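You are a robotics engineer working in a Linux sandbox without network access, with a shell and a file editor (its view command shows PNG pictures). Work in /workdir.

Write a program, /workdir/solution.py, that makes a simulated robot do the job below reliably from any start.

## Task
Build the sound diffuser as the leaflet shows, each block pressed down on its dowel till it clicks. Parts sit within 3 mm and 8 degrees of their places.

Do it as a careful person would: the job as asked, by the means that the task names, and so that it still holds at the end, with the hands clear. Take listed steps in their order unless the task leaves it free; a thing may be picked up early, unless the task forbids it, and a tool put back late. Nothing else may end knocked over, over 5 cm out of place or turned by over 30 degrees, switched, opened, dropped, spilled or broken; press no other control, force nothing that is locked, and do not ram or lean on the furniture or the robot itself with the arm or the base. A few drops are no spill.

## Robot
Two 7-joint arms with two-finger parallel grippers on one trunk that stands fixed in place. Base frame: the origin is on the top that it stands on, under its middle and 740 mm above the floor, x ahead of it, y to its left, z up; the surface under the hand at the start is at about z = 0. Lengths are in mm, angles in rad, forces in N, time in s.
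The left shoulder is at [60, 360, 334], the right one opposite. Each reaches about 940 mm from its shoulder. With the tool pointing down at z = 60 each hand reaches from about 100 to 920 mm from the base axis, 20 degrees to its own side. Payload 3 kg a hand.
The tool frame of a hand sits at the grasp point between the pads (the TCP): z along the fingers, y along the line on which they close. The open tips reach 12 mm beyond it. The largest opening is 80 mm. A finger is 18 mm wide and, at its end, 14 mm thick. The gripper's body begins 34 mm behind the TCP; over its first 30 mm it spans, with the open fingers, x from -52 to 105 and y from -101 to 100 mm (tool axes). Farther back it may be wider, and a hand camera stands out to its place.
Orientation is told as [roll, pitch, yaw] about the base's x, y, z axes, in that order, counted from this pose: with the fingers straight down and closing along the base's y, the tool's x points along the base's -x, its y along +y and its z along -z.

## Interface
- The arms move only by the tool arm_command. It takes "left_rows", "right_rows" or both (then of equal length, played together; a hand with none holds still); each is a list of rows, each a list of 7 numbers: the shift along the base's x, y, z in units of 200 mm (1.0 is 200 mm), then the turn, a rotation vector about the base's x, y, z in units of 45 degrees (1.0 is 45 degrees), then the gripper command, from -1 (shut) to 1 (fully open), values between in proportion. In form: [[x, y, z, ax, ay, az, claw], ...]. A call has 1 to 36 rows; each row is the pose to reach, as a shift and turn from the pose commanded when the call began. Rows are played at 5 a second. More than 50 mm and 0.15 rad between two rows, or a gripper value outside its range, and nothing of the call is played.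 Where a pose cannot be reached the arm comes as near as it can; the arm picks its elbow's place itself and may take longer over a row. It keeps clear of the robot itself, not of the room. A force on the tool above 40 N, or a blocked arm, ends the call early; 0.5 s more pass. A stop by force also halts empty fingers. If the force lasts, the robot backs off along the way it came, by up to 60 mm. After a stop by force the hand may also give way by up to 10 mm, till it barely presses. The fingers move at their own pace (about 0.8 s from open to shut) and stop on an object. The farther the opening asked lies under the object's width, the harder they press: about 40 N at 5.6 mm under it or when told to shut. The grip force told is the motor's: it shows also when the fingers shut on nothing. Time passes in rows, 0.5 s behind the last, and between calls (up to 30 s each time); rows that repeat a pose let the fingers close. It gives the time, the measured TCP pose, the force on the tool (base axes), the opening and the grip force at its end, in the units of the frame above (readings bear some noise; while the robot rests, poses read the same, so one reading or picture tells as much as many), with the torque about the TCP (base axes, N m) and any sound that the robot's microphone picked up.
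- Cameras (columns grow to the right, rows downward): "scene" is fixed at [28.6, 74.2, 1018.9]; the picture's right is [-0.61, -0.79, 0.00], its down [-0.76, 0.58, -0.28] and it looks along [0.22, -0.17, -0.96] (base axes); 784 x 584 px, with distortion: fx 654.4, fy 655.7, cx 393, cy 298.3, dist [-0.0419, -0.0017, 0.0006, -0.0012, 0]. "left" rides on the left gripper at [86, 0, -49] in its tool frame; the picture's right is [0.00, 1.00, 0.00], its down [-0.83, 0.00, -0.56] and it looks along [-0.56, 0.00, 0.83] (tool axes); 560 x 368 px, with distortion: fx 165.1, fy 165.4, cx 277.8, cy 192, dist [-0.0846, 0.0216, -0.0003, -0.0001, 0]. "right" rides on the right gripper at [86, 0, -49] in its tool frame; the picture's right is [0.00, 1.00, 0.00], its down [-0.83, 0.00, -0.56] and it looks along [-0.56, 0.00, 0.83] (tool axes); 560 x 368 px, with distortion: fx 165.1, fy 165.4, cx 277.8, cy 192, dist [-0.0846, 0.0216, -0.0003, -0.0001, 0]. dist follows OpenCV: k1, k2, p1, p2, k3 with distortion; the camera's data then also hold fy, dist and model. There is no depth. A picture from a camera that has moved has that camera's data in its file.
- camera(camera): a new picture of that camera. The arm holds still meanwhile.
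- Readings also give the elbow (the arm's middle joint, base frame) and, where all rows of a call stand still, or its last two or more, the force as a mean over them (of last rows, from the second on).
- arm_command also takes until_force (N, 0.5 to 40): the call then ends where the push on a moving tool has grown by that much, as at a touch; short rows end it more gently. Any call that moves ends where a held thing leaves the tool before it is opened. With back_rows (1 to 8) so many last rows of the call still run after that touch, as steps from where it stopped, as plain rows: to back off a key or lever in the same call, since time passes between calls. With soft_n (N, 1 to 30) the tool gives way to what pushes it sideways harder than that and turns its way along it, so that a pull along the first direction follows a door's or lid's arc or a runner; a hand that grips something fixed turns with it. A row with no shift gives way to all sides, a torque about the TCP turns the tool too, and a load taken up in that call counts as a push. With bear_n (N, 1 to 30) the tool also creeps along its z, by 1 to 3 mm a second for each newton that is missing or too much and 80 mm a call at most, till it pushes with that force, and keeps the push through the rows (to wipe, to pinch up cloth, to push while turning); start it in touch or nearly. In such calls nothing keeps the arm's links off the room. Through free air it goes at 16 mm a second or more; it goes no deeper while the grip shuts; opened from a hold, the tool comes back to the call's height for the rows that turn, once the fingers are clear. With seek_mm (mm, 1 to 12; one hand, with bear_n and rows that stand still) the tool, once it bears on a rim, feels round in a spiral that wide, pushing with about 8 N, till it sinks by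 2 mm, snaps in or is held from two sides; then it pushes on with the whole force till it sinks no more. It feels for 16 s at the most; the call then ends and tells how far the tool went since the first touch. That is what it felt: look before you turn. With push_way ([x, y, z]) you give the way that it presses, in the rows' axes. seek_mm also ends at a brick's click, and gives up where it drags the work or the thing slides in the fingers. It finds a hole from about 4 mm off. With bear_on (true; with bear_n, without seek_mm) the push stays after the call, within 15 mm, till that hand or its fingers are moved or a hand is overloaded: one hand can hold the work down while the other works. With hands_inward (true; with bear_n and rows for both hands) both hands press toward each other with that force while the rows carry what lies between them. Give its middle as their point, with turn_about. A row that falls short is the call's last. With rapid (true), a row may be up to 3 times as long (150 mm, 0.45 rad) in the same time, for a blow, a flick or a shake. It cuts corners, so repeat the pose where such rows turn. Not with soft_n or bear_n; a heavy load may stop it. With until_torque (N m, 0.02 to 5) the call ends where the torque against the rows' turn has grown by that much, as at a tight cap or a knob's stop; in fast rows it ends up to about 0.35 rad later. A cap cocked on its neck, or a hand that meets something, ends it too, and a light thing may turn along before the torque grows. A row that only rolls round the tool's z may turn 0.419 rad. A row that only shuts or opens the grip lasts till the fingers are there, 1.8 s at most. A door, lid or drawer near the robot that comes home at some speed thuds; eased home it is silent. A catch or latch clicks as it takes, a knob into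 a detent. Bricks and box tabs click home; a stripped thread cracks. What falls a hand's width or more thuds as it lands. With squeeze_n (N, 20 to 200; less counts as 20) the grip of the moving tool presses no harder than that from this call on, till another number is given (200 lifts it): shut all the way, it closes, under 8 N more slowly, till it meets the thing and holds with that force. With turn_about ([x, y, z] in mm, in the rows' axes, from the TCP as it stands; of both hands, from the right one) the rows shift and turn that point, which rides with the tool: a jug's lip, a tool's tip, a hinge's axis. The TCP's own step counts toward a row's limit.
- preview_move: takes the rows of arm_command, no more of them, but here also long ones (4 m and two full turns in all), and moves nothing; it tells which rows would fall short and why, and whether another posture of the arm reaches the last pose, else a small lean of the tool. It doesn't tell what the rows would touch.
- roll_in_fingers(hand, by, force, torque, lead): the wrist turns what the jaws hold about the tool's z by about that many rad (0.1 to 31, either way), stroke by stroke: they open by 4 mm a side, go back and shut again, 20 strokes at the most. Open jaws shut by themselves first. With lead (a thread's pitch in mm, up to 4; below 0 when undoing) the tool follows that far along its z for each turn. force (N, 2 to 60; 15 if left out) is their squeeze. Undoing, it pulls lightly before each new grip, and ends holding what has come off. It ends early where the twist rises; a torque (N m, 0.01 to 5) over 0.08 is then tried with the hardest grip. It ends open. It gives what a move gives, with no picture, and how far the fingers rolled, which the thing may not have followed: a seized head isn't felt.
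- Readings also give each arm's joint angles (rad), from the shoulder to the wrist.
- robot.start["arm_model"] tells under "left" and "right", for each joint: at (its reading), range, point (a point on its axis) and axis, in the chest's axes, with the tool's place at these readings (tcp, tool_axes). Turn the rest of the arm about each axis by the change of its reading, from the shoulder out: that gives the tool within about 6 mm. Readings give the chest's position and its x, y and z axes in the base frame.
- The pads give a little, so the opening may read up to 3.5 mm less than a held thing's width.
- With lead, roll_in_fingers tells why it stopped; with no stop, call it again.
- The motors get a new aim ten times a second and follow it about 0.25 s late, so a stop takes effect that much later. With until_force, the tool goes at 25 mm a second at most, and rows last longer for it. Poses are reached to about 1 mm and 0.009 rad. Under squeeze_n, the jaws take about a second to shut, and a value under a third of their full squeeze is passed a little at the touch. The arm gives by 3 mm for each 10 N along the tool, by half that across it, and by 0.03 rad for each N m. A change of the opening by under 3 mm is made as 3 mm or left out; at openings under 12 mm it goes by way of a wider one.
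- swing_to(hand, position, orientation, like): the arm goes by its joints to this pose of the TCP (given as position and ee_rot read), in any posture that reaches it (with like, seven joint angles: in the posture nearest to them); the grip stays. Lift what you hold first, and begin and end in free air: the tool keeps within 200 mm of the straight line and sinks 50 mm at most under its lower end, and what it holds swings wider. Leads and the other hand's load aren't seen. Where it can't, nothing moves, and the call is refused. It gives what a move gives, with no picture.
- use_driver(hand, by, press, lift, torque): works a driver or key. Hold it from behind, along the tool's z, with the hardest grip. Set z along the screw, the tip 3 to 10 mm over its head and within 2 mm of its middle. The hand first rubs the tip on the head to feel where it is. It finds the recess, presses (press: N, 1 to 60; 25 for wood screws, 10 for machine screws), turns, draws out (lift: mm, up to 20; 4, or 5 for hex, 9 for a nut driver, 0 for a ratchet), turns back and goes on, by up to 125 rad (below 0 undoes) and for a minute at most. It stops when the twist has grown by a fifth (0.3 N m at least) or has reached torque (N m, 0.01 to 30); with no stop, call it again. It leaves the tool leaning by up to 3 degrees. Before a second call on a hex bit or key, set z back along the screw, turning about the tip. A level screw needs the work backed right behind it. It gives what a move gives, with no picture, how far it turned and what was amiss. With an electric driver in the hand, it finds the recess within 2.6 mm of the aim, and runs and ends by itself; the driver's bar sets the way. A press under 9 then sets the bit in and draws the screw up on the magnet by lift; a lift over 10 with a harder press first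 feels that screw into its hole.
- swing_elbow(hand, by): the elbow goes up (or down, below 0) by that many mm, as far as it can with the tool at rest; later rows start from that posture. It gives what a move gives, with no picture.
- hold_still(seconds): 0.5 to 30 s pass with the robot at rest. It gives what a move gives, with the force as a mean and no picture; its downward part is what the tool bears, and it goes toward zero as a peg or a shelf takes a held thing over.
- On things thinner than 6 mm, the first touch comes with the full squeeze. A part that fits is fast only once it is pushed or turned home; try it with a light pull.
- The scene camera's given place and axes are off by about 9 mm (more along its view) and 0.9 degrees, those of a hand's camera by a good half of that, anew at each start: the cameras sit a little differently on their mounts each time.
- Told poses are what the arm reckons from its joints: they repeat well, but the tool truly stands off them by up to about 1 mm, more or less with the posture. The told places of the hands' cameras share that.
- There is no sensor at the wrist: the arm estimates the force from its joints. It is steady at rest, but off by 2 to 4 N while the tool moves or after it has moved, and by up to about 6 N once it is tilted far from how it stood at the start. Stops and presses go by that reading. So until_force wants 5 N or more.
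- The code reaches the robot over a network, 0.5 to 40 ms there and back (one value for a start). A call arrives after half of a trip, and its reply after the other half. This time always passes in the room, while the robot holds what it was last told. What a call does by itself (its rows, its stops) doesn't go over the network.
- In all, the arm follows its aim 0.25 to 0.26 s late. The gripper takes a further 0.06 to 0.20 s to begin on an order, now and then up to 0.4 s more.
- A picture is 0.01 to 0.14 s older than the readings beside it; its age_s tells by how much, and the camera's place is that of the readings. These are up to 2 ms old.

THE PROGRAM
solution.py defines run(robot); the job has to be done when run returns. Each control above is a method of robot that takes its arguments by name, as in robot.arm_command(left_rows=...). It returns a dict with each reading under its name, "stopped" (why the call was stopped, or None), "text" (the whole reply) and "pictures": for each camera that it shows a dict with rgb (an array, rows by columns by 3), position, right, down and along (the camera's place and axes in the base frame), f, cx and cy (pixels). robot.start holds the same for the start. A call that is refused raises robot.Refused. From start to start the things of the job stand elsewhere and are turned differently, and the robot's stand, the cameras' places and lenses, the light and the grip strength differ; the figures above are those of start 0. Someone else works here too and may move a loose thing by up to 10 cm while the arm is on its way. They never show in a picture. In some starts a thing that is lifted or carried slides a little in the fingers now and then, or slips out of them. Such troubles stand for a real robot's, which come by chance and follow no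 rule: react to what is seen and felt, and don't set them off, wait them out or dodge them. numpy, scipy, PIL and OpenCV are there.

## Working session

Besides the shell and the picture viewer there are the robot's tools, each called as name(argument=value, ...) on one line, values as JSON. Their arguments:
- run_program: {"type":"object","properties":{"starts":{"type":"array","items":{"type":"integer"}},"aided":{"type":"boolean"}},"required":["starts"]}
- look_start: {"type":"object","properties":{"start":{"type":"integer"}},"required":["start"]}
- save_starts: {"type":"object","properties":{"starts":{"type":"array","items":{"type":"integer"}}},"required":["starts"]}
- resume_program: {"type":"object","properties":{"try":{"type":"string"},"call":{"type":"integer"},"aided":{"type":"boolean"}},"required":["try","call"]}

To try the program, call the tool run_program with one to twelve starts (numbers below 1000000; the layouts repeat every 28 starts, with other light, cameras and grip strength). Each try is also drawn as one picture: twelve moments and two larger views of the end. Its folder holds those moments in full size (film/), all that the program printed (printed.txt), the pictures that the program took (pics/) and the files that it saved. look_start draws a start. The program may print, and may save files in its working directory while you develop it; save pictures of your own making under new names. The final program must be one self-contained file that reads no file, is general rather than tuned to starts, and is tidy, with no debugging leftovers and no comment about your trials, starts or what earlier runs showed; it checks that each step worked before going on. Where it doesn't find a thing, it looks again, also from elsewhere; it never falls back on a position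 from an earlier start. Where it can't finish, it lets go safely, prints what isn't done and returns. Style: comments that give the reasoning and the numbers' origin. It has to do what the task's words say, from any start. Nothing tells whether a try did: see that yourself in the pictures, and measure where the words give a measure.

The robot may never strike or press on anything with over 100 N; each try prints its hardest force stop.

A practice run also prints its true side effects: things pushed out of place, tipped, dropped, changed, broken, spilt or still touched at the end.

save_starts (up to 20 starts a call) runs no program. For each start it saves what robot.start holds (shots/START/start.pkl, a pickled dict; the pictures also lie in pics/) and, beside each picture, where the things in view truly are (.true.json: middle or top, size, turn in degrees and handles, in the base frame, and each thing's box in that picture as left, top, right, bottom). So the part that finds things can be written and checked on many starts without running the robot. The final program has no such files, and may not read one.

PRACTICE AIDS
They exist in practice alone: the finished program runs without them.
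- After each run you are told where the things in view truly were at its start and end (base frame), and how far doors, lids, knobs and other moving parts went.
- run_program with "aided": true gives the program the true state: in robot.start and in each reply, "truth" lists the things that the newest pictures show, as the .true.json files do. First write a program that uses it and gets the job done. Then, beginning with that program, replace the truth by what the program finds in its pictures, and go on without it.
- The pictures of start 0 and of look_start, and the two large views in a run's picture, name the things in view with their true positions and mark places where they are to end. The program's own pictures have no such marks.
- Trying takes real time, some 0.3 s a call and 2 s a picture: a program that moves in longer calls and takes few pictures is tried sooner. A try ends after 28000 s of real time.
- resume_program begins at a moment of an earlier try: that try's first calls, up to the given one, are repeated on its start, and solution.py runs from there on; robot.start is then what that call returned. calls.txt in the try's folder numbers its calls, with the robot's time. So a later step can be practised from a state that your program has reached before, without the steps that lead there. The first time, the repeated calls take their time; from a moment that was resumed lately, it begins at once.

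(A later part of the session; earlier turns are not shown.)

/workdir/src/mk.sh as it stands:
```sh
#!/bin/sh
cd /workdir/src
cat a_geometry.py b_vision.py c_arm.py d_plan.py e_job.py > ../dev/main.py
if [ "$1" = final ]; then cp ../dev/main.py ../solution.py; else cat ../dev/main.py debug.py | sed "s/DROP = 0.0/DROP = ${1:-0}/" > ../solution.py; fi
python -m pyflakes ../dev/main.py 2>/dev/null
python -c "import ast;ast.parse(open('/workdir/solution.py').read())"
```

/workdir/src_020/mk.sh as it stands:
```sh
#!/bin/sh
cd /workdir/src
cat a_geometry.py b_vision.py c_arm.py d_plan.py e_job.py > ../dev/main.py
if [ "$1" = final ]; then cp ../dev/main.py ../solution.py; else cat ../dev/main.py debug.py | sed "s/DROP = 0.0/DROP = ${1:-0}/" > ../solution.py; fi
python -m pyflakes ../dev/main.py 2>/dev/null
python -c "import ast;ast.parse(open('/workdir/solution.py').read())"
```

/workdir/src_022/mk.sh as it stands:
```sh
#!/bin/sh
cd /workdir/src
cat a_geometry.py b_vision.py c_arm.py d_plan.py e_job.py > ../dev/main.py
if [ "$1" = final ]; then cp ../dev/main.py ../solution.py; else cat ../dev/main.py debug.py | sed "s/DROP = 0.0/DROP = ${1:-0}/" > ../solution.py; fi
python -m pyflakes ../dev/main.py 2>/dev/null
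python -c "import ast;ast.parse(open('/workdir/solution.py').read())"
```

```bash
cd /workdir/src; cat e_job.py
```

```text
# ---------------------------------------------------------------------------------------- the job

# Places of the left hand's camera (x, y, z, yaw and tilt in degrees); the right hand's are their mirror images.
# The overview covers the bench from above, the side views add its near corners from elsewhere.
OVERVIEW = [(340, 330, 390, 0, 25), (290, 0, 420, 0, 25), (290, -130, 380, -60, 20), (170, -60, 340, -90, 10)]
SIDE_VIEWS = [(330, 160, 330, 0, 10), (220, 570, 360, 50, 25)]
# These are counted from the board's middle and face three ways, which sets the mount's error apart.
AROUND_BOARD = [(0, 60, 250, -90, 10), (50, 0, 250, -160, 10), (-40, 0, 240, 0, 0)]
TOUCH = 10      # N; the force reading is off by up to 6 N while the tool moves
LIKELY = 0.3    # least score of a block that is expected in the pictures
CERTAIN = 0.45  # and of one that is to be added to the list


class Builder:
    def __init__(self, robot):
        self.robot = robot
        self.arms = [Arm(robot, 'right'), Arm(robot, 'left')]
        self.arm = None     # the arm at work; the other one is parked
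        self.bench = Bench(self.arms)
        self.grip = None    # the grip by which a block is held just now
        self.hold = None    # and that block, in the tool frame
        self.silent = []    # a cell for each press that gave no click

    # ---- getting about

    def way_out(self):
        """The waypoints to the gate. From a tight place the hand first goes back the way it came, bit by bit."""
        arm, bench, trail = self.arm, self.bench, self.arm.trail[::-1]
        for first in range(0, 150, 5):
            way = bench.route(arm, arm.pose, arm.gate, OPEN_HAND)
            if way and arm.can_follow(way):
                return way
            arm.move(*(bench.raised(pose, OPEN_HAND) for pose in [arm.pose] + trail[first:first + 5]))
        raise Trouble(f'the {arm.name} hand finds no way out')

    def to_gate(self, arm):
        arm.opening = 80.0
        if arm.facing is not None:      # by the joints, so that the work begins in the usual posture
            arm.swing(arm.solve(arm.gate[None])[1][0])
            arm.facing = None
        elif arm is self.arm:
            arm.travel(*self.way_out())
        else:                           # from where it stood at the start
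            arm.travel(arm.pose + UP * max(0, arm.gate[2] - arm.pose[2]), arm.gate)

    def park(self, arm, work=(260, 0)):
        """Reach out to the arm's own side, with the shoulder's narrow side towards the other hand's work."""
        if arm.facing is None:
            self.to_gate(arm)
        facing = arm.bearing(np.array(work))
        # The first joint points at the work or away from it, whichever is nearer to the arm's own side. The
        # upper arm leans away from the work, and the third joint turns the forearm out to the side.
        first = wrap(0.7 - arm.side * facing, np.pi) - 0.7
        lean, third = -0.4 * np.cos(first + arm.side * facing), -np.pi / 2 - first
        arm.swing(np.array([first, lean, third, 1.85 - lean * np.cos(third), 0, 1.3, 0]))
        arm.facing = facing
        if arm is self.arm:
            self.arm = None

    def use(self, arm, work=(260, 0)):
        """Give the bench to this arm. The other's shoulder is in the way of work within 260 mm of its column."""
        other = next(other for other in self.arms if other is not arm)
        work = np.array(work[:2])
        if other.facing is None or (np.linalg.norm(work - other.shoulder[:2]) < 260
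                                    and abs(other.bearing(work) - other.facing) > 0.3):
            self.park(other, work)
        if arm is self.arm:
            self.way_out()      # from where it can get out, it can get anywhere
        else:
            self.to_gate(arm)
            self.arm = arm

    def by_turns(self):
        return sorted(self.arms, key=lambda arm: arm is not self.arm)

    def look_from_any(self, poses):
        """A list with the picture from the first of the poses that the arm gets to, or an empty one."""
        arm = self.arm
        arm.opening = 80.0
        for pose in poses:
            way = self.bench.route(arm, arm.pose, pose, OPEN_HAND)
            if way and arm.can_follow(way):
                arm.travel(*way)
                return [arm.look()]
        return []

    def look_from(self, stations, origin=(0, 0)):
        arm, views = self.arm, []
        for x, y, z, yaw, tilt in stations:
            pose = np.array([origin[0] + x, origin[1] + arm.side * y, z, arm.side * np.radians(yaw), 0, np.radians(tilt)])
            pose[:3] -= tool_axes(pose) @ CAMERA
            views += self.look_from_any([pose])
        if not views:
            raise Trouble(f'the {arm.name} hand cannot get to where it is to look from')
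        return views

    # ---- finding things

    def get_bearings(self):
        """Calibrate both cameras on the board, read the leaflet and list the blocks."""
        bench, views = self.bench, []
        for arm in self.arms:
            self.use(arm)
            for stations in (OVERVIEW, SIDE_VIEWS + OVERVIEW, OVERVIEW):
                own = self.look_from(stations)[-len(OVERVIEW):]
                count, place = max((find_dowels(view) for view in own[1:]), key=lambda found: found[0])
                if count > 10:
                    own += self.look_from(AROUND_BOARD, place)
                    place = calibrate(own[1:], place)
                    if place is not None:
                        break
            else:
                raise Trouble('the backboard was not found')
            views += own
        bench.board = Board(place)
        for arm in self.arms[::-1] + [None]:
            leaflet = read_leaflet(views)
            if leaflet and self.suits_dowels(leaflet[0], views):
                break
            if arm is None:
                raise Trouble('the leaflet could not be read')
            self.use(arm)
            views += self.look_from([(x, y, 330, yaw, 25) for x, y, yaw in ((300, 0, -90), (300, -150, -120), (330, 100, -60))])
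        bench.board.design, bench.leaflet = leaflet[0], [leaflet[1]]
        self.list_blocks(views)
        self.survey(views)

    def suits_dowels(self, design, views):
        """Whether the cells that the plan leaves empty are just those without a dowel."""
        board = self.bench.board
        dowels = CELLS @ turn(board.place[2]).T + [*board.place[:2], DOWEL_TOP - 1]
        colours = np.array([view.colour(dowels) + 8 for view in views[-len(AROUND_BOARD):] if view.sees(dowels).all()])
        if not len(colours):
            return True
        warm = np.log(colours[..., 0] / colours[..., 2]).mean(0)
        empty = np.array([kind is None for kind in design])
        return not empty.all() and warm[empty].max(initial=-np.inf) < warm[~empty].min()

    def list_blocks(self, views):
        """The first list of the loose blocks; none has fallen yet, so they all lie level."""
        bench = self.bench
        for kind in reversed(HEIGHT):   # tall ones first, as they hide the low ones
            for block in candidates(views, kind, bench.solids()):
                if block.score > CERTAIN and bench.lacks(kind) and bench.could_be(block):
                    bench.blocks.append(block)
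        for block in bench.blocks:
            find_hole(block, views, bench.solids(block))

    def take_stock(self, views):
        """Follow the board, and strike off the blocks that are no longer as they are listed."""
        bench, board = self.bench, self.bench.board
        if not (board.follow(closest(views, board.place, 3), [])
                or board.follow(self.look_from(AROUND_BOARD, board.place), [])):
            raise Trouble('the board is not to be seen')
        for block in bench.blocks:
            found = follow(block, views, bench.solids(block))
            if found is None or np.linalg.norm((found.centre - block.centre)[:2]) > 5:
                bench.strike_off(block)

    def look_around(self, place):
        """Close-ups of a place from all sides; the other arm helps out where one reaches too few of them."""
        views = {}
        for arm, side in itertools.product(self.by_turns(), np.arange(4) * np.pi / 2):
            poses = [] if views.get(side) else self.bench.viewpoints(arm, place, side)
            if poses and (arm is self.arm or sum(map(len, views.values())) < 3):
                self.use(arm, place)
                views[side] = self.look_from_any(poses)
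        return sum(views.values(), [])

    def search(self, kind, views, in_vain):
        """Take close-ups of the likeliest place for a lacking block, and list the block if they bear it out."""
        bench, solids = self.bench, self.bench.solids()
        guesses = candidates(views, kind, solids)
        guesses += [tumbled(views, kind, solids, lost.centre, 130) for lost in bench.lost if lost.kind == kind]
        guess = max(filter(bench.could_be, guesses), default=None,
                    key=lambda g: g.score - 0.3 * sum(np.linalg.norm(g.centre - place) < 30 for place in in_vain))
        if guess is None:
            in_vain.append(np.full(3, np.inf))
            return
        views += self.look_around(guess.centre)
        block = tumbled(views, kind, solids, guess.centre, 45)
        if block.score > CERTAIN and bench.could_be(block):
            find_hole(block, views, solids)
            bench.blocks.append(block)
        else:
            in_vain.append(guess.centre)

    def survey(self, views):
        """Search for the blocks that the list lacks, from more places if need be, and find the free spots."""
        bench = self.bench
        elsewhere = list(zip(self.by_turns(), (SIDE_VIEWS, SIDE_VIEWS + OVERVIEW)))
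        for kind in reversed(HEIGHT):
            in_vain = []
            while bench.lacks(kind) and len(in_vain) < 4:
                if in_vain and elsewhere:
                    arm, stations = elsewhere.pop(0)
                    self.use(arm)
                    views += self.look_from(stations)
                self.search(kind, views, in_vain)
        bench.lost = [block for block in bench.lost if bench.lacks(block.kind)]
        columns = np.array([arm.shoulder[:2] for arm in self.arms])
        corners = np.array([*columns, *(box.centre[:2] for box in [bench.board.slab(), *bench.leaflet, *bench.blocks])])
        spots = flat_spots(views, bench.blocks, bench.solids(), corners)
        bench.spots = spots[np.linalg.norm(spots[:, None, :2] - columns, axis=-1).min(1) > 190]

    def find_again(self, block, listed, view):
        """A loose block in a new picture; it is struck off the list if it is gone or has moved."""
        found = follow(block, [view], self.bench.solids(listed))
        if found is None or np.linalg.norm(found.centre - listed.centre) > 8:
            self.bench.strike_off(listed)
            raise Trouble(f'a {block.kind} block is no longer where it was')
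        return found

    def look_for_hole(self, block):
        """Look at the block's ends till it is clear which of them has the hole."""
        ends = [end for end in (block.axes[:, 2], -block.axes[:, 2]) if end[2] > -0.5]
        for arm, end in itertools.product(self.by_turns(), ends):
            if block.sure >= 1:
                return
            poses = self.bench.viewpoints(arm, block.centre + end * block.half[2], np.arctan2(end[1], end[0]))
            if poses:
                self.use(arm, block.centre)
            for view in self.look_from_any(poses):
                seen = self.find_again(block, block, view)
                find_hole(seen, [view], self.bench.solids(block))
                block.axes, block.sure = seen.axes, seen.sure

    # ---- one move

    def checked(self, move):
        """Find the move's waypoints, and ask the robot whether its arm can follow them."""
        grip, arm, route = move.grip, move.grip.arm, self.bench.route
        move.way_on = route(arm, grip.pose, move.pose, gripper(grip.width) + FITTINGS + [grip.hold])
        if move.way_on is None or not self.bench.within_reach(arm, np.array([grip.pose, move.pose])).all():
            return False
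        self.use(arm, grip.pose)
        move.way_in = route(arm, arm.pose, grip.pose, OPEN_HAND)
        if move.way_in is None:
            return False
        way = [*move.way_in, grip.pose, move.way_on[0]]
        if arm.can_follow(way + move.way_on[1:] + [move.pose]):
            return True
        self.bench.failed.append((arm, move.pose if arm.can_follow(way) else grip.pose))
        return False

    def pick(self, move):
        """Go down on the block in stages, with a picture at each, since someone may move it meanwhile."""
        grip, arm, bench = move.grip, self.arm, self.bench
        block, hold, pose = grip.block, grip.hold, grip.pose
        arm.opening = grip.opening
        bench.failed.append((arm, pose))    # till it has worked
        arm.travel(*move.way_in)
        bench.strike_off(block)             # so that it is measured anew if this fails
        over_top = block.top + 10 - placed(gripper(grip.opening)[:4], pose[None]).bottom.min()
        back = np.r_[turn(*pose[3:5])[:, 2], 0, 0, 0] / np.cos(pose[4])     # upward, along the gripped faces
        for height in (over_top, 0, None):
            block = self.find_again(block, grip.block, arm.look())
            pose = pose_for(hold, block, pose)
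            if height is None:
                break
            arm.travel(pose + back * over_top + UP * (arm.pose[2] - pose[2] - over_top))
            if not arm.move(pose + back * height, step=5, until_force=TOUCH) and arm.pose[2] > pose[2] + 2.5:
                raise Trouble(f'the hand met something on its way down to a {block.kind} block')
        if np.linalg.norm(pose[:2] - arm.pose[:2]) > 3.5:
            raise Trouble(f'a {block.kind} block moved between the fingers')
        arm.set_opening(0)
        if abs(arm.read('gripper_width') + 0.5 - grip.width) > 1.5:     # the pads give by about half a millimetre
            arm.set_opening(grip.opening)
            raise Trouble(f'the fingers did not close squarely on a {block.kind} block')
        # The fingers centre the block and square it up; only its place along the pads is left to chance.
        hold.centre = block.held_at(arm.measured()).centre * [1, 0, 1]
        self.grip, self.hold = grip, hold
        bench.lost.pop()
        bench.failed.pop()

    def drag(self, move):
        """Draw a block along under the shut fingertips; where it ends up has to be seen."""
        grip, arm = move.grip, self.arm
        self.bench.failed.append((arm, grip.pose))
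        arm.opening = 80.0
        arm.travel(*move.way_in)
        self.find_again(grip.block, grip.block, arm.look())
        self.bench.strike_off(grip.block)
        arm.set_opening(0)
        arm.move(grip.pose - 5 * UP, step=5, until_force=TOUCH)
        arm.bear(TOUCH)
        arm.move(arm.pose + move.pose - grip.pose, step=4, bear_n=TOUCH, push_way=[0, 0, -1])
        raise Trouble(f'a {grip.block.kind} block had to be dragged into the open')

    def held_block(self):
        pose = self.arm.measured()
        return self.hold.carried(pose[:3], tool_axes(pose))

    def check_hold(self):
        """Take a picture and measure how the block sits in the fingers, where it may slide or swivel."""
        if self.arm.read('gripper_width') < self.grip.width - 10:
            raise Trouble(f'a {self.hold.kind} block slipped out of the fingers')
        view, pose = self.arm.look(), self.arm.measured()
        found = follow_held(self.held_block(), view, pose)
        if found.score > LIKELY:
            self.hold = found.held_at(pose)
        return view

    def let_go(self, opening):
        """Open, and rise clear. Returns the block as it should now stand."""
        block = self.held_block()
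        self.arm.set_opening(opening)
        if self.arm.read('gripper_width') < self.grip.width + 1:    # so small a change may be left out
            self.arm.set_opening(opening + 2)
        self.grip = self.hold = None
        self.arm.move(self.arm.pose + 16 * UP, step=3)      # gently, till the pads are past the block
        self.arm.rise(self.bench.raised(self.arm.pose, OPEN_HAND)[2])
        return block

    def put_down(self, move):
        arm, bench = self.arm, self.bench
        target = move.grip.hold.carried(move.pose[:3], tool_axes(move.pose))
        arm.travel(*move.way_on)
        clear = arm.move(move.pose + UP * 30, step=5, until_force=TOUCH)
        self.check_hold()
        pose = pose_for(self.hold, target, move.pose)
        if clear:   # the last leg aims below the bench and ends at the touch
            arm.travel(pose + UP * (arm.pose[2] - pose[2]))
            arm.move(pose - UP * 8, step=2.5, until_force=TOUCH)
        if not -6 < self.held_block().bottom - target.bottom < 8:   # a tray's floor is at 4 mm, its rim at 12
            bench.shunned.append(target)
            raise Trouble(f'a {target.kind} block found no flat place to stand')
        bench.shunned += [move.grip.block] * (not move.grip.upright)
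        target.centre = self.let_go(move.grip.width + 16).centre
        bench.blocks.append(target)
        bench.blocks[-1] = self.find_again(target, target, arm.look())

    def aim(self, move):
        """The tool's pose with the block on its seat, from one picture of both the block and the board."""
        board = self.bench.board
        view, before = self.check_hold(), board.block(move.cell)
        # The pads must bear on the block's sides with some 5 of their 18 mm, or the push would twist it out.
        pads = (PADS * UP[:3] - self.hold.centre) @ self.hold.axes
        if pads[2] > self.hold.half[2] + 4.5 or np.abs(pads[:2]).max() > 12.5:
            raise Trouble(f'a {self.hold.kind} block has slid too far in the fingers to be pressed')
        seen, seat = board.follow([view], self.bench.blocks + [self.held_block()]), board.block(move.cell)
        if not seen or np.linalg.norm(seat.centre - before.centre) > 18:
            raise Trouble('the board is no longer where it was')
        sideways = move.grip.hold.carried(move.pose[:3], tool_axes(move.pose)).axes[:, 0] @ seat.axes
        seat.axes = seat.axes @ turn(np.round(np.arctan2(sideways[1], sideways[0]) / (np.pi / 2)) * np.pi / 2)
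        # Blur makes the block look slimmer, and so half a pixel farther from the camera than it is.
        seat.centre += 0.7 * turn(move.pose[3])[:, 0]
        return pose_for(self.hold, seat, move.pose)

    def push(self, force):
        """Push straight down up to that force. Returns how far the block then stands above the board."""
        # The arm gives 14 mm at the force limit. At 6 mm/s the force grows by only 5 N while the stop takes effect.
        self.arm.move(self.arm.pose - UP * (self.held_block().bottom - BOARD_TOP + 14), step=1.2, until_force=force)
        return self.held_block().bottom - BOARD_TOP

    def press(self):
        """Push a block that is on its dowel till it clicks; no harder than need be, as the pads slide from 30 N on."""
        # After a force stop the hand backs off so far that it can tug the catch open again. So it bears down
        # instead, as far as that goes, and in the end keeps a light push on the block while the fingers open.
        for force in (21, 25, 30):
            if not self.arm.clicked:
                self.arm.bear(force)
        if not self.arm.clicked:
            self.push(TOUCH)
        self.arm.bear(5)

    def insert(self, move):
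        """Lower the block between its neighbours, till the dowel is at least 5 mm deep in its hole."""
        arm, board = self.arm, self.bench.board
        dowel = DOWEL_TOP - BOARD_TOP
        way = [np.r_[0.7 * away, height + past, 0, 0, 0] for height, away in board.rims(move.cell) for past in (5, -3)]
        way += [UP * (dowel + 5), UP * -4]
        arm.travel(*move.way_on)
        seat = self.aim(move)
        arm.travel(seat + way[0] + UP * (arm.pose[2] - seat[2] - way[0][2]))
        arm.move(seat + way[0] + 3 * UP, step=5, until_force=TOUCH)
        for attempt in range(7):
            # If it didn't go in, the aim is off by more than the picture shows: try round about.
            seat = self.aim(move) + np.r_[0.8 * RING[3 * attempt % 8] * (attempt > 0), 0, 0, 0]
            arm.travel(seat + way[0])
            arm.move(*(seat + offset for offset in way[1:]), step=2.5, until_force=12)
            short = self.held_block().bottom - BOARD_TOP
            if short > dowel + 4 and attempt > 1:       # again on a neighbour's rim: feel for the gap
                arm.bear(14, seek_mm=3)
                short = self.push(12)
            if 5 < short < dowel + 4:                   # on the dowel's chamfer it may just need another push
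                short = self.push(16)
            if 5 < short < dowel + 4:                   # on its tip: feel for the hole
                arm.bear(16, seek_mm=3)
                short = self.held_block().bottom - BOARD_TOP
            if short < dowel - 5 or arm.clicked:
                return
            arm.rise(seat[2] + way[0][2])
        move.grip.block.sure = 0    # it may be upside down after all
        raise Trouble(f'a {self.hold.kind} block would not go down on its dowel')

    def leave_seated(self, move):
        """Let go of the pressed block, and count it as seated if it has clicked and is seen in its place."""
        board = self.bench.board
        # The least opening there is: at 42 mm the fingers' backs would spread against the dowels on both sides.
        block = self.let_go(float(self.arm.read('gripper_width')) + 3.2)
        # A block that is held askew jams on its dowel, and pulling it off would lift the loose board. Let go, it
        # rights itself, to be taken afresh and pressed again. If it stays silent thrice, it had clicked as it fell.
        if not self.arm.clicked and self.silent.count(move.cell) < 2:
            self.silent.append(move.cell)
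            seat = board.block(move.cell)
            self.bench.blocks.append(Block(seat.kind, seat.centre + 2 * UP[:3], seat.axes, sure=1))
            raise Trouble(f'a {block.kind} block did not click')
        board.seated.add(move.cell)
        view = self.arm.look()
        board.follow([view], self.bench.blocks)
        if not self.is_seated(move.cell, [view]):
            if not self.arm.clicked:    # with a click it is fast, and it is the board that has to be found
                board.seated.remove(move.cell)
                self.bench.lost.append(block)
            raise Trouble(f'a {block.kind} block is not seen in its place after the press')

    def is_seated(self, cell, views):
        """Whether the pictures show the cell's block within the 3 mm and 8 degrees that the task allows."""
        board = self.bench.board
        block = board.block(cell)
        others = [board.block(other) for other in board.seated - {cell}] + self.bench.blocks
        found = refine(block, views, others, (1, 1, 1, 1e-3, 1e-3, 0.03))
        return (found.score > LIKELY and np.linalg.norm(found.centre - block.centre) < 3
                and found.axes[:, 0] @ block.axes[:, 0] > np.cos(np.radians(8)))

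    def carry(self, move):
        self.bench.failed.append((self.arm, move.pose))     # till it has worked
        self.arm.clicked = False
        if move.cell is None:
            self.put_down(move)
        else:
            if move.cell == self.bench.board.threaded(move.grip.block):
                self.arm.move(self.aim(move), step=2.5, until_force=12)     # it is on its dowel: only square it
            else:
                self.insert(move)
            self.press()
            self.leave_seated(move)
        self.bench.failed.pop()

    def clear_hand(self, at_once=False):
        """After trouble: rise, and put down what the fingers may still hold, on a free spot or at once."""
        arm, bench = self.arm, self.bench
        if self.grip and arm.read('gripper_width') < self.grip.width - 10:
            bench.lost.append(self.held_block())
            del bench.failed[-1:]   # a slip says nothing against the goal
            self.grip = self.hold = None
        if not self.grip:           # higher than usual, as a fallen block may lie on top of the others
            arm.rise(max(bench.raised(arm.pose, OPEN_HAND)[2], CEILING + 70))
            return
        parts = gripper(self.grip.width) + FITTINGS + [self.hold]
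        arm.rise(bench.raised(arm.pose, parts)[2])
        for move in [] if at_once else bench.onto_spots(self.grip, clear_of=[]):
            move.way_on = bench.route(arm, arm.pose, move.pose, parts)
            if move.way_on and arm.can_follow([*move.way_on, move.pose]):
                self.carry(move)
                return
        arm.move(arm.pose - UP * self.held_block().bottom, step=3, until_force=TOUCH)
        bench.lost.append(self.let_go(self.grip.width + 8))

    # ---- the whole

    def advance(self, kind):
        """One move towards the blocks of this kind; any that has fallen onto the board is dealt with first."""
        bench = self.bench
        strays = [block for block in bench.blocks if bench.board.slab(200).gap(block) < 3]
        blocks = [block for block in bench.blocks if block.kind == kind]
        for block in strays + blocks:
            self.look_for_hole(block)
        for _ in range(2):      # poses that have failed are tried again only if nothing else is left
            moves = itertools.chain(bench.moves([stray for stray in strays if stray.kind == kind]),
                                    bench.moves(strays, clear_of=[]), bench.moves(blocks))
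            for move in filter(self.checked, itertools.islice(moves, 150)):
                self.pick(move)
                self.carry(move)
                return
            for move in filter(self.checked, bench.drags(blocks + strays)):
                self.drag(move)
            bench.failed, bench.shunned = [], []
        raise Trouble(f'no {kind} block can be taken')

    def build(self):
        self.get_bearings()
        board, troubles, upset = self.bench.board, 0, False
        for _ in range(100):    # 18 blocks, a few second grips, and ample spare
            kind = next((kind for kind in HEIGHT if board.open_cells(kind)), None)
            if kind is None:
                return
            try:
                if upset:
                    self.use(self.by_turns()[0])
                    self.clear_hand()
                    views = self.look_from(OVERVIEW)
                    self.take_stock(views)
                    self.survey(views)
                    upset = False
                before = len(board.seated)
                self.advance(kind)
                troubles *= len(board.seated) == before
            except Exception as trouble:    # a refused call or a fit without a solution is met in the same way
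                print(f'{trouble}; looking again')
                troubles, upset = troubles + 1, True
                if troubles == 12:
                    break
        raise Trouble(f'the {kind} blocks could not all be put on')

    def finish(self):
        """Let go, look the work over and take the hands clear. Returns the cells that lack their block."""
        board, views = self.bench.board, []
        for attempt in range(4):
            try:
                if self.arm:
                    self.clear_hand(at_once=attempt > 1)
                    if board and board.design:
                        views = self.look_from([(0, 0, 330, 0, 10), (0, 0, 330, -90, 10)], board.place)
                    self.park(self.arm)
            except Exception as trouble:
                print(trouble)
        if not board or not board.design:
            return None
        if views:
            board.follow(views, [])
        return [cell for cell, kind in enumerate(board.design)
                if kind and (cell not in board.seated or views and not self.is_seated(cell, views))]


def run(robot):
    builder = Builder(robot)
    try:
        builder.build()
    except Exception as trouble:
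        print(f'Stopping: {trouble}.')
    lacking = builder.finish()
    if lacking is None:
        print('Not done: no block is on the board.')
    elif lacking:
        design = builder.bench.board.design
        print('Not done:', ', '.join(f'{design[cell]} block in row {cell // 5 + 1}, column {cell % 5 + 1}' for cell in lacking))
    else:
        print('Done: every block has clicked onto its dowel.')
```

```bash
cd /workdir/src; cat debug.py; ./mk.sh 0; cp -r /workdir/src /workdir/src_026; wc -l ../solution.py
```

```text
# ======== development logging
import pickle as _pk, time as _tm, copy as _cp, sys as _sys, traceback as _tb
np.set_printoptions(precision=2, suppress=True, linewidth=200)
_LOG, _PICS, _B = open('trace.txt', 'w'), [], [None]
def _p(*a): print(*a, file=_LOG, flush=True)
def _wrap(cls, name, after):
    f = getattr(cls, name)
    def g(self, *a, **k):
        t = _tm.process_time(); r = f(self, *a, **k); after(self, r, _tm.process_time() - t, *a, **k); return r
    setattr(cls, name, g)
def _play(s, r, t, poses, **k):
    extra = [l for l in s.reply['text'].split('\n') if l.startswith('heard') or 'reach' in l or 'went since' in l]
    _p('   %6.1f %s' % (s.reply['time'], s.name[0]), len(poses), poses[-1], k or '', 'err', (s.measured() - poses[-1])[:4] * [1, 1, 1, 57.3], 'F', s.read('contact_force'), 'w', s.read('gripper_width'), (s.reply['stopped'] or '')[11:90].replace('the force on the tool changed by as much as was asked; the c', 'F').replace(' hand', ''), extra or '')
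_wrap(Arm, 'play', _play)
_wrap(Arm, 'swing', lambda s, r, t, a: _p('   swing', s.name, a, s.read('joint angles'), s.reply['stopped']))
def _look(s):
    r = s.robot.camera(camera=s.name); picture = r['pictures'][s.name]; 'heard' in r['text'] and _p('CAMHEARD', r['text']); pose = s.measured(); b = _B[0]
    _PICS.append(dict(pic=picture, pose=pose, width=float(s.read('gripper_width')), arm=s.name, cal=s.calibration, truth=r.get('truth'), by=_sys._getframe(1).f_code.co_name, up=_sys._getframe(2).f_code.co_name,
                      board=_cp.deepcopy(b.bench.board), blocks=_cp.deepcopy(b.bench.blocks), hold=_cp.deepcopy(b.hold), leaflet=b.bench.leaflet, spots=b.bench.spots, time=s.reply['time']))
    _p('   pic', len(_PICS) - 1, _PICS[-1]['by'])
    v = View(picture, s.calibration, [part.carried(pose[:3], tool_axes(pose)) for part in gripper(s.read('gripper_width'))]); v.index = len(_PICS) - 1
    return v
Arm.look = _look
def _can(s, waypoints):
    t = s.robot.preview_move(**s.rows(spaced([s.pose, *waypoints], 200, 0.8)[:36]))['text']
    if not t.startswith('every'): _p('   PREVIEW', s.name, np.array(waypoints).round(2).tolist(), s.read('joint angles'), t[25:200])
    return t.startswith('every row is in reach')
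Arm.can_follow = _can
_lg = Builder.let_go
def _let(s, opening):
    if s.arm.clicked and opening < 42.5:
        b = s.held_block(); v = s.arm.look(); ax = tool_axes(s.arm.measured()); bd = _cp.deepcopy(s.bench.board)
        f = _refine(b, [v], [], (1, 0.7, 1, 0.003, 0.008, 0.003), ax); _bf(bd, [v], s.bench.blocks + [f]); c = _M[0].cell
        flat = turn(s.arm.pose[3]) @ DOWN
        _p('  BIAS', s.arm.name, b.kind, 'tilt %.2f' % s.arm.pose[5], 'kin', (b.centre - bd.block(c).centre) @ flat, 'pic', (f.centre - bd.block(c).centre) @ flat, '%.2f' % f.score)
    return _lg(s, opening)
Builder.let_go = _let; _bf = Board.follow; _M = [None]
_follow = follow
def follow(block, view, others):
    r = _follow(block, view, others)
    if r is None: _p('  follow GONE', block.kind, block.centre)
    else: _p('  follow', r.kind, r.centre, 'd', r.centre - block.centre, 'score %.2f sure %.1f' % (r.score, r.sure), 'hidden' * (r is block))
    return r
_held = Block.held_at
def _hold(s, r, t): _p('  hold', s.hold.centre, 'pitch %.2f' % np.degrees(wrap(np.arctan2(*s.hold.axes[[0, 2], int(np.abs(s.hold.axes[1]).argmin())]), np.pi / 2)), 'score %.2f' % s.hold.score)
_last = [0]; _refine = refine
def refine(*a, **k):
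    r = _refine(*a, **k); _last[0] = r.score; return r
_wrap(Builder, 'check_hold', _hold)
_wrap(Board, 'search', lambda s, r, t, v, m, reach, n: _p('  search', reach, r[0] * [1, 1, 57.3], '%.2f %.1fs' % (r[1], t)))
_wrap(Board, 'follow', lambda s, r, t, *a: _p('  board', s.place * [1, 1, 57.3], r, '%.1fs' % t))
_wrap(Builder, 'is_seated', lambda s, r, t, c, v: _p('  seated', c, r, '%.2f' % _last[0]))
_wrap(Builder, 'take_stock', lambda s, r, t, v: _p('  lost', [(b.kind, b.centre.round()) for b in s.bench.lost]))
def _truth(b):
    T = [t for p in _PICS[-4:] for t in p['truth'] or [] if t['name'].startswith(b.kind) and 'block' in t['name']]
    if not T: return ''
    c = [np.r_[t['centre'][:2], np.mean(t['foot_top_z'])] for t in T]; k = np.linalg.norm(np.array(c) - b.centre, axis=1).argmin()
    return 'TRUE d %s tilt %s' % (c[k] - b.centre, T[k]['tilt'])
_tumbled = tumbled
def tumbled(views, kind, known, near, reach):
    t = _tm.process_time(); b = _tumbled(views, kind, known, near, reach)
    _p('  tumbled', kind, 'pics', len(_PICS), 'n', len(views), near, reach, '->', b.centre, 'tilt %.0f lean %.0f score %.2f' % (np.degrees(np.arccos(min(1, abs(b.axes[2, 2])))), np.degrees(np.arccos(min(1, np.abs(b.axes[2]).max()))), b.score), '%.0fs' % (_tm.process_time() - t), _truth(b))
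    _CALLS.append(dict(views=[v.index for v in views], kind=kind, known=_cp.deepcopy(known), near=near, reach=reach, found=_cp.deepcopy(b), pics=len(_PICS)))
    return b
_CALLS = []
_carry = Builder.carry; _rng = [None]; DROP = 0.0
def _drop(s, move):
    if _rng[0] is None: _rng[0] = np.random.default_rng(int(abs(s.robot.start['left_position'][0]) * 1000 + abs(s.bench.board.place[0]) * 1000))
    rng, arm = _rng[0], s.arm
    if _sys._getframe(1).f_code.co_name == 'advance' and rng.random() < DROP and len(_DROPS) < 10:
        poses = spaced([arm.pose, *[w for w in move.way_on for _ in range(2)], move.pose + UP * 16], 40, 0.13)
        mode = rng.random(); n = len(spaced([arm.pose, *[w for w in move.way_on for _ in range(2)]], 40, 0.13))
        k = min(n, rng.integers(3, 10)) if mode < 0.5 else rng.integers(3, n + 1) if mode < 0.8 else rng.integers(n, len(poses) + 1)
        poses = poses[:k + 1][:36]; rows = arm.rows(poses); key = next(iter(rows))
        if k >= n: rows[key] += [rows[key][-1][:] for _ in range(min(3, 36 - len(poses)))]
        for row in rows[key][-2:]: row[6] = (move.grip.width + 8) / 40 - 1
        arm.reply = s.robot.arm_command(**rows); arm.pose = arm.measured(); arm.set_opening(move.grip.width + 8)
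        _p('DROP', move.grip.block.kind, 'row', k, n, 'at', s.held_block().centre); _DROPS.append(1)
        arm.move(arm.pose + UP * 25); s.bench.lost.append(s.held_block()); s.grip = s.hold = None
        raise Trouble('test drop')
    return _carry(s, move)
_DROPS = []; Builder.carry = _drop
_wrap(Builder, 'survey', lambda s, r, t, v: _p('STOCK', [s.bench.lacks(k) for k in HEIGHT], len(v), '%.0fs' % t, ' '.join('%s(%d,%d,%d)%s%.2f/%.1f' % (b.kind[0], *b.centre, '' if b.axes[2, 2] > .9 else 'L' if b.axes[2, 2] > -.9 else 'U', b.score, b.sure) for b in s.bench.blocks)))
_pick = Builder.pick; _T = [0]
def _pk2(s, m):
    _M[0] = m; g = m.grip; _p('MOVE', g.arm.name, g.block.kind, g.block.centre, g.pose, g.opening, '->', m.cell, m.pose, 'cost %.1f' % g.cost, 'cpu %.0f' % _tm.process_time()); return _pick(s, m)
Builder.pick = _pk2
_init = Builder.__init__
def _i(s, r): _B[0] = s; _init(s, r)
Builder.__init__ = _i
_ti = Trouble.__init__
def _t(s, *a): _p('TROUBLE', *a); _ti(s, *a)
Trouble.__init__ = _t
_run = run
def run(robot):
    try: _run(robot)
    finally: _pk.dump(_flat(_PICS), open('pics.pkl', 'wb')); _pk.dump(_flat(_CALLS), open('calls.pkl', 'wb'))
def _flat(o):
    if isinstance(o, (Box, Board, Calibration)): return {'__': type(o).__name__, **_flat(vars(o))}
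    if isinstance(o, dict): return {k: _flat(v) for k, v in o.items()}
    if isinstance(o, list): return [_flat(v) for v in o]
    return o
_print = print
def print(*a, **k):
    e = _sys.exc_info()[1]
    if e is not None and not isinstance(e, Trouble) and 'file' not in k: _print('EXC', _tb.format_exc(), file=_LOG, flush=True); _print('EXC!')
    _print(*a, **k)
_press = Builder.press; MUTE = 0.0; _mr = np.random.default_rng(1)
def _pr(s):
    if not s.arm.clicked and _mr.random() < MUTE: _p('MUTE'); return
    return _press(s)
Builder.press = _pr
RESUME = None
if RESUME is not None:
    _i0 = Builder.__init__
    def _i2(s, r):
        _i0(s, r)
        for a in s.arms: a.facing = 0.0
    Builder.__init__ = _i2
    _lb = Builder.list_blocks
    def _lb2(s, v): s.bench.board.seated = set(RESUME); _lb(s, v)
    Builder.list_blocks = _lb2
1916 ../solution.py
```

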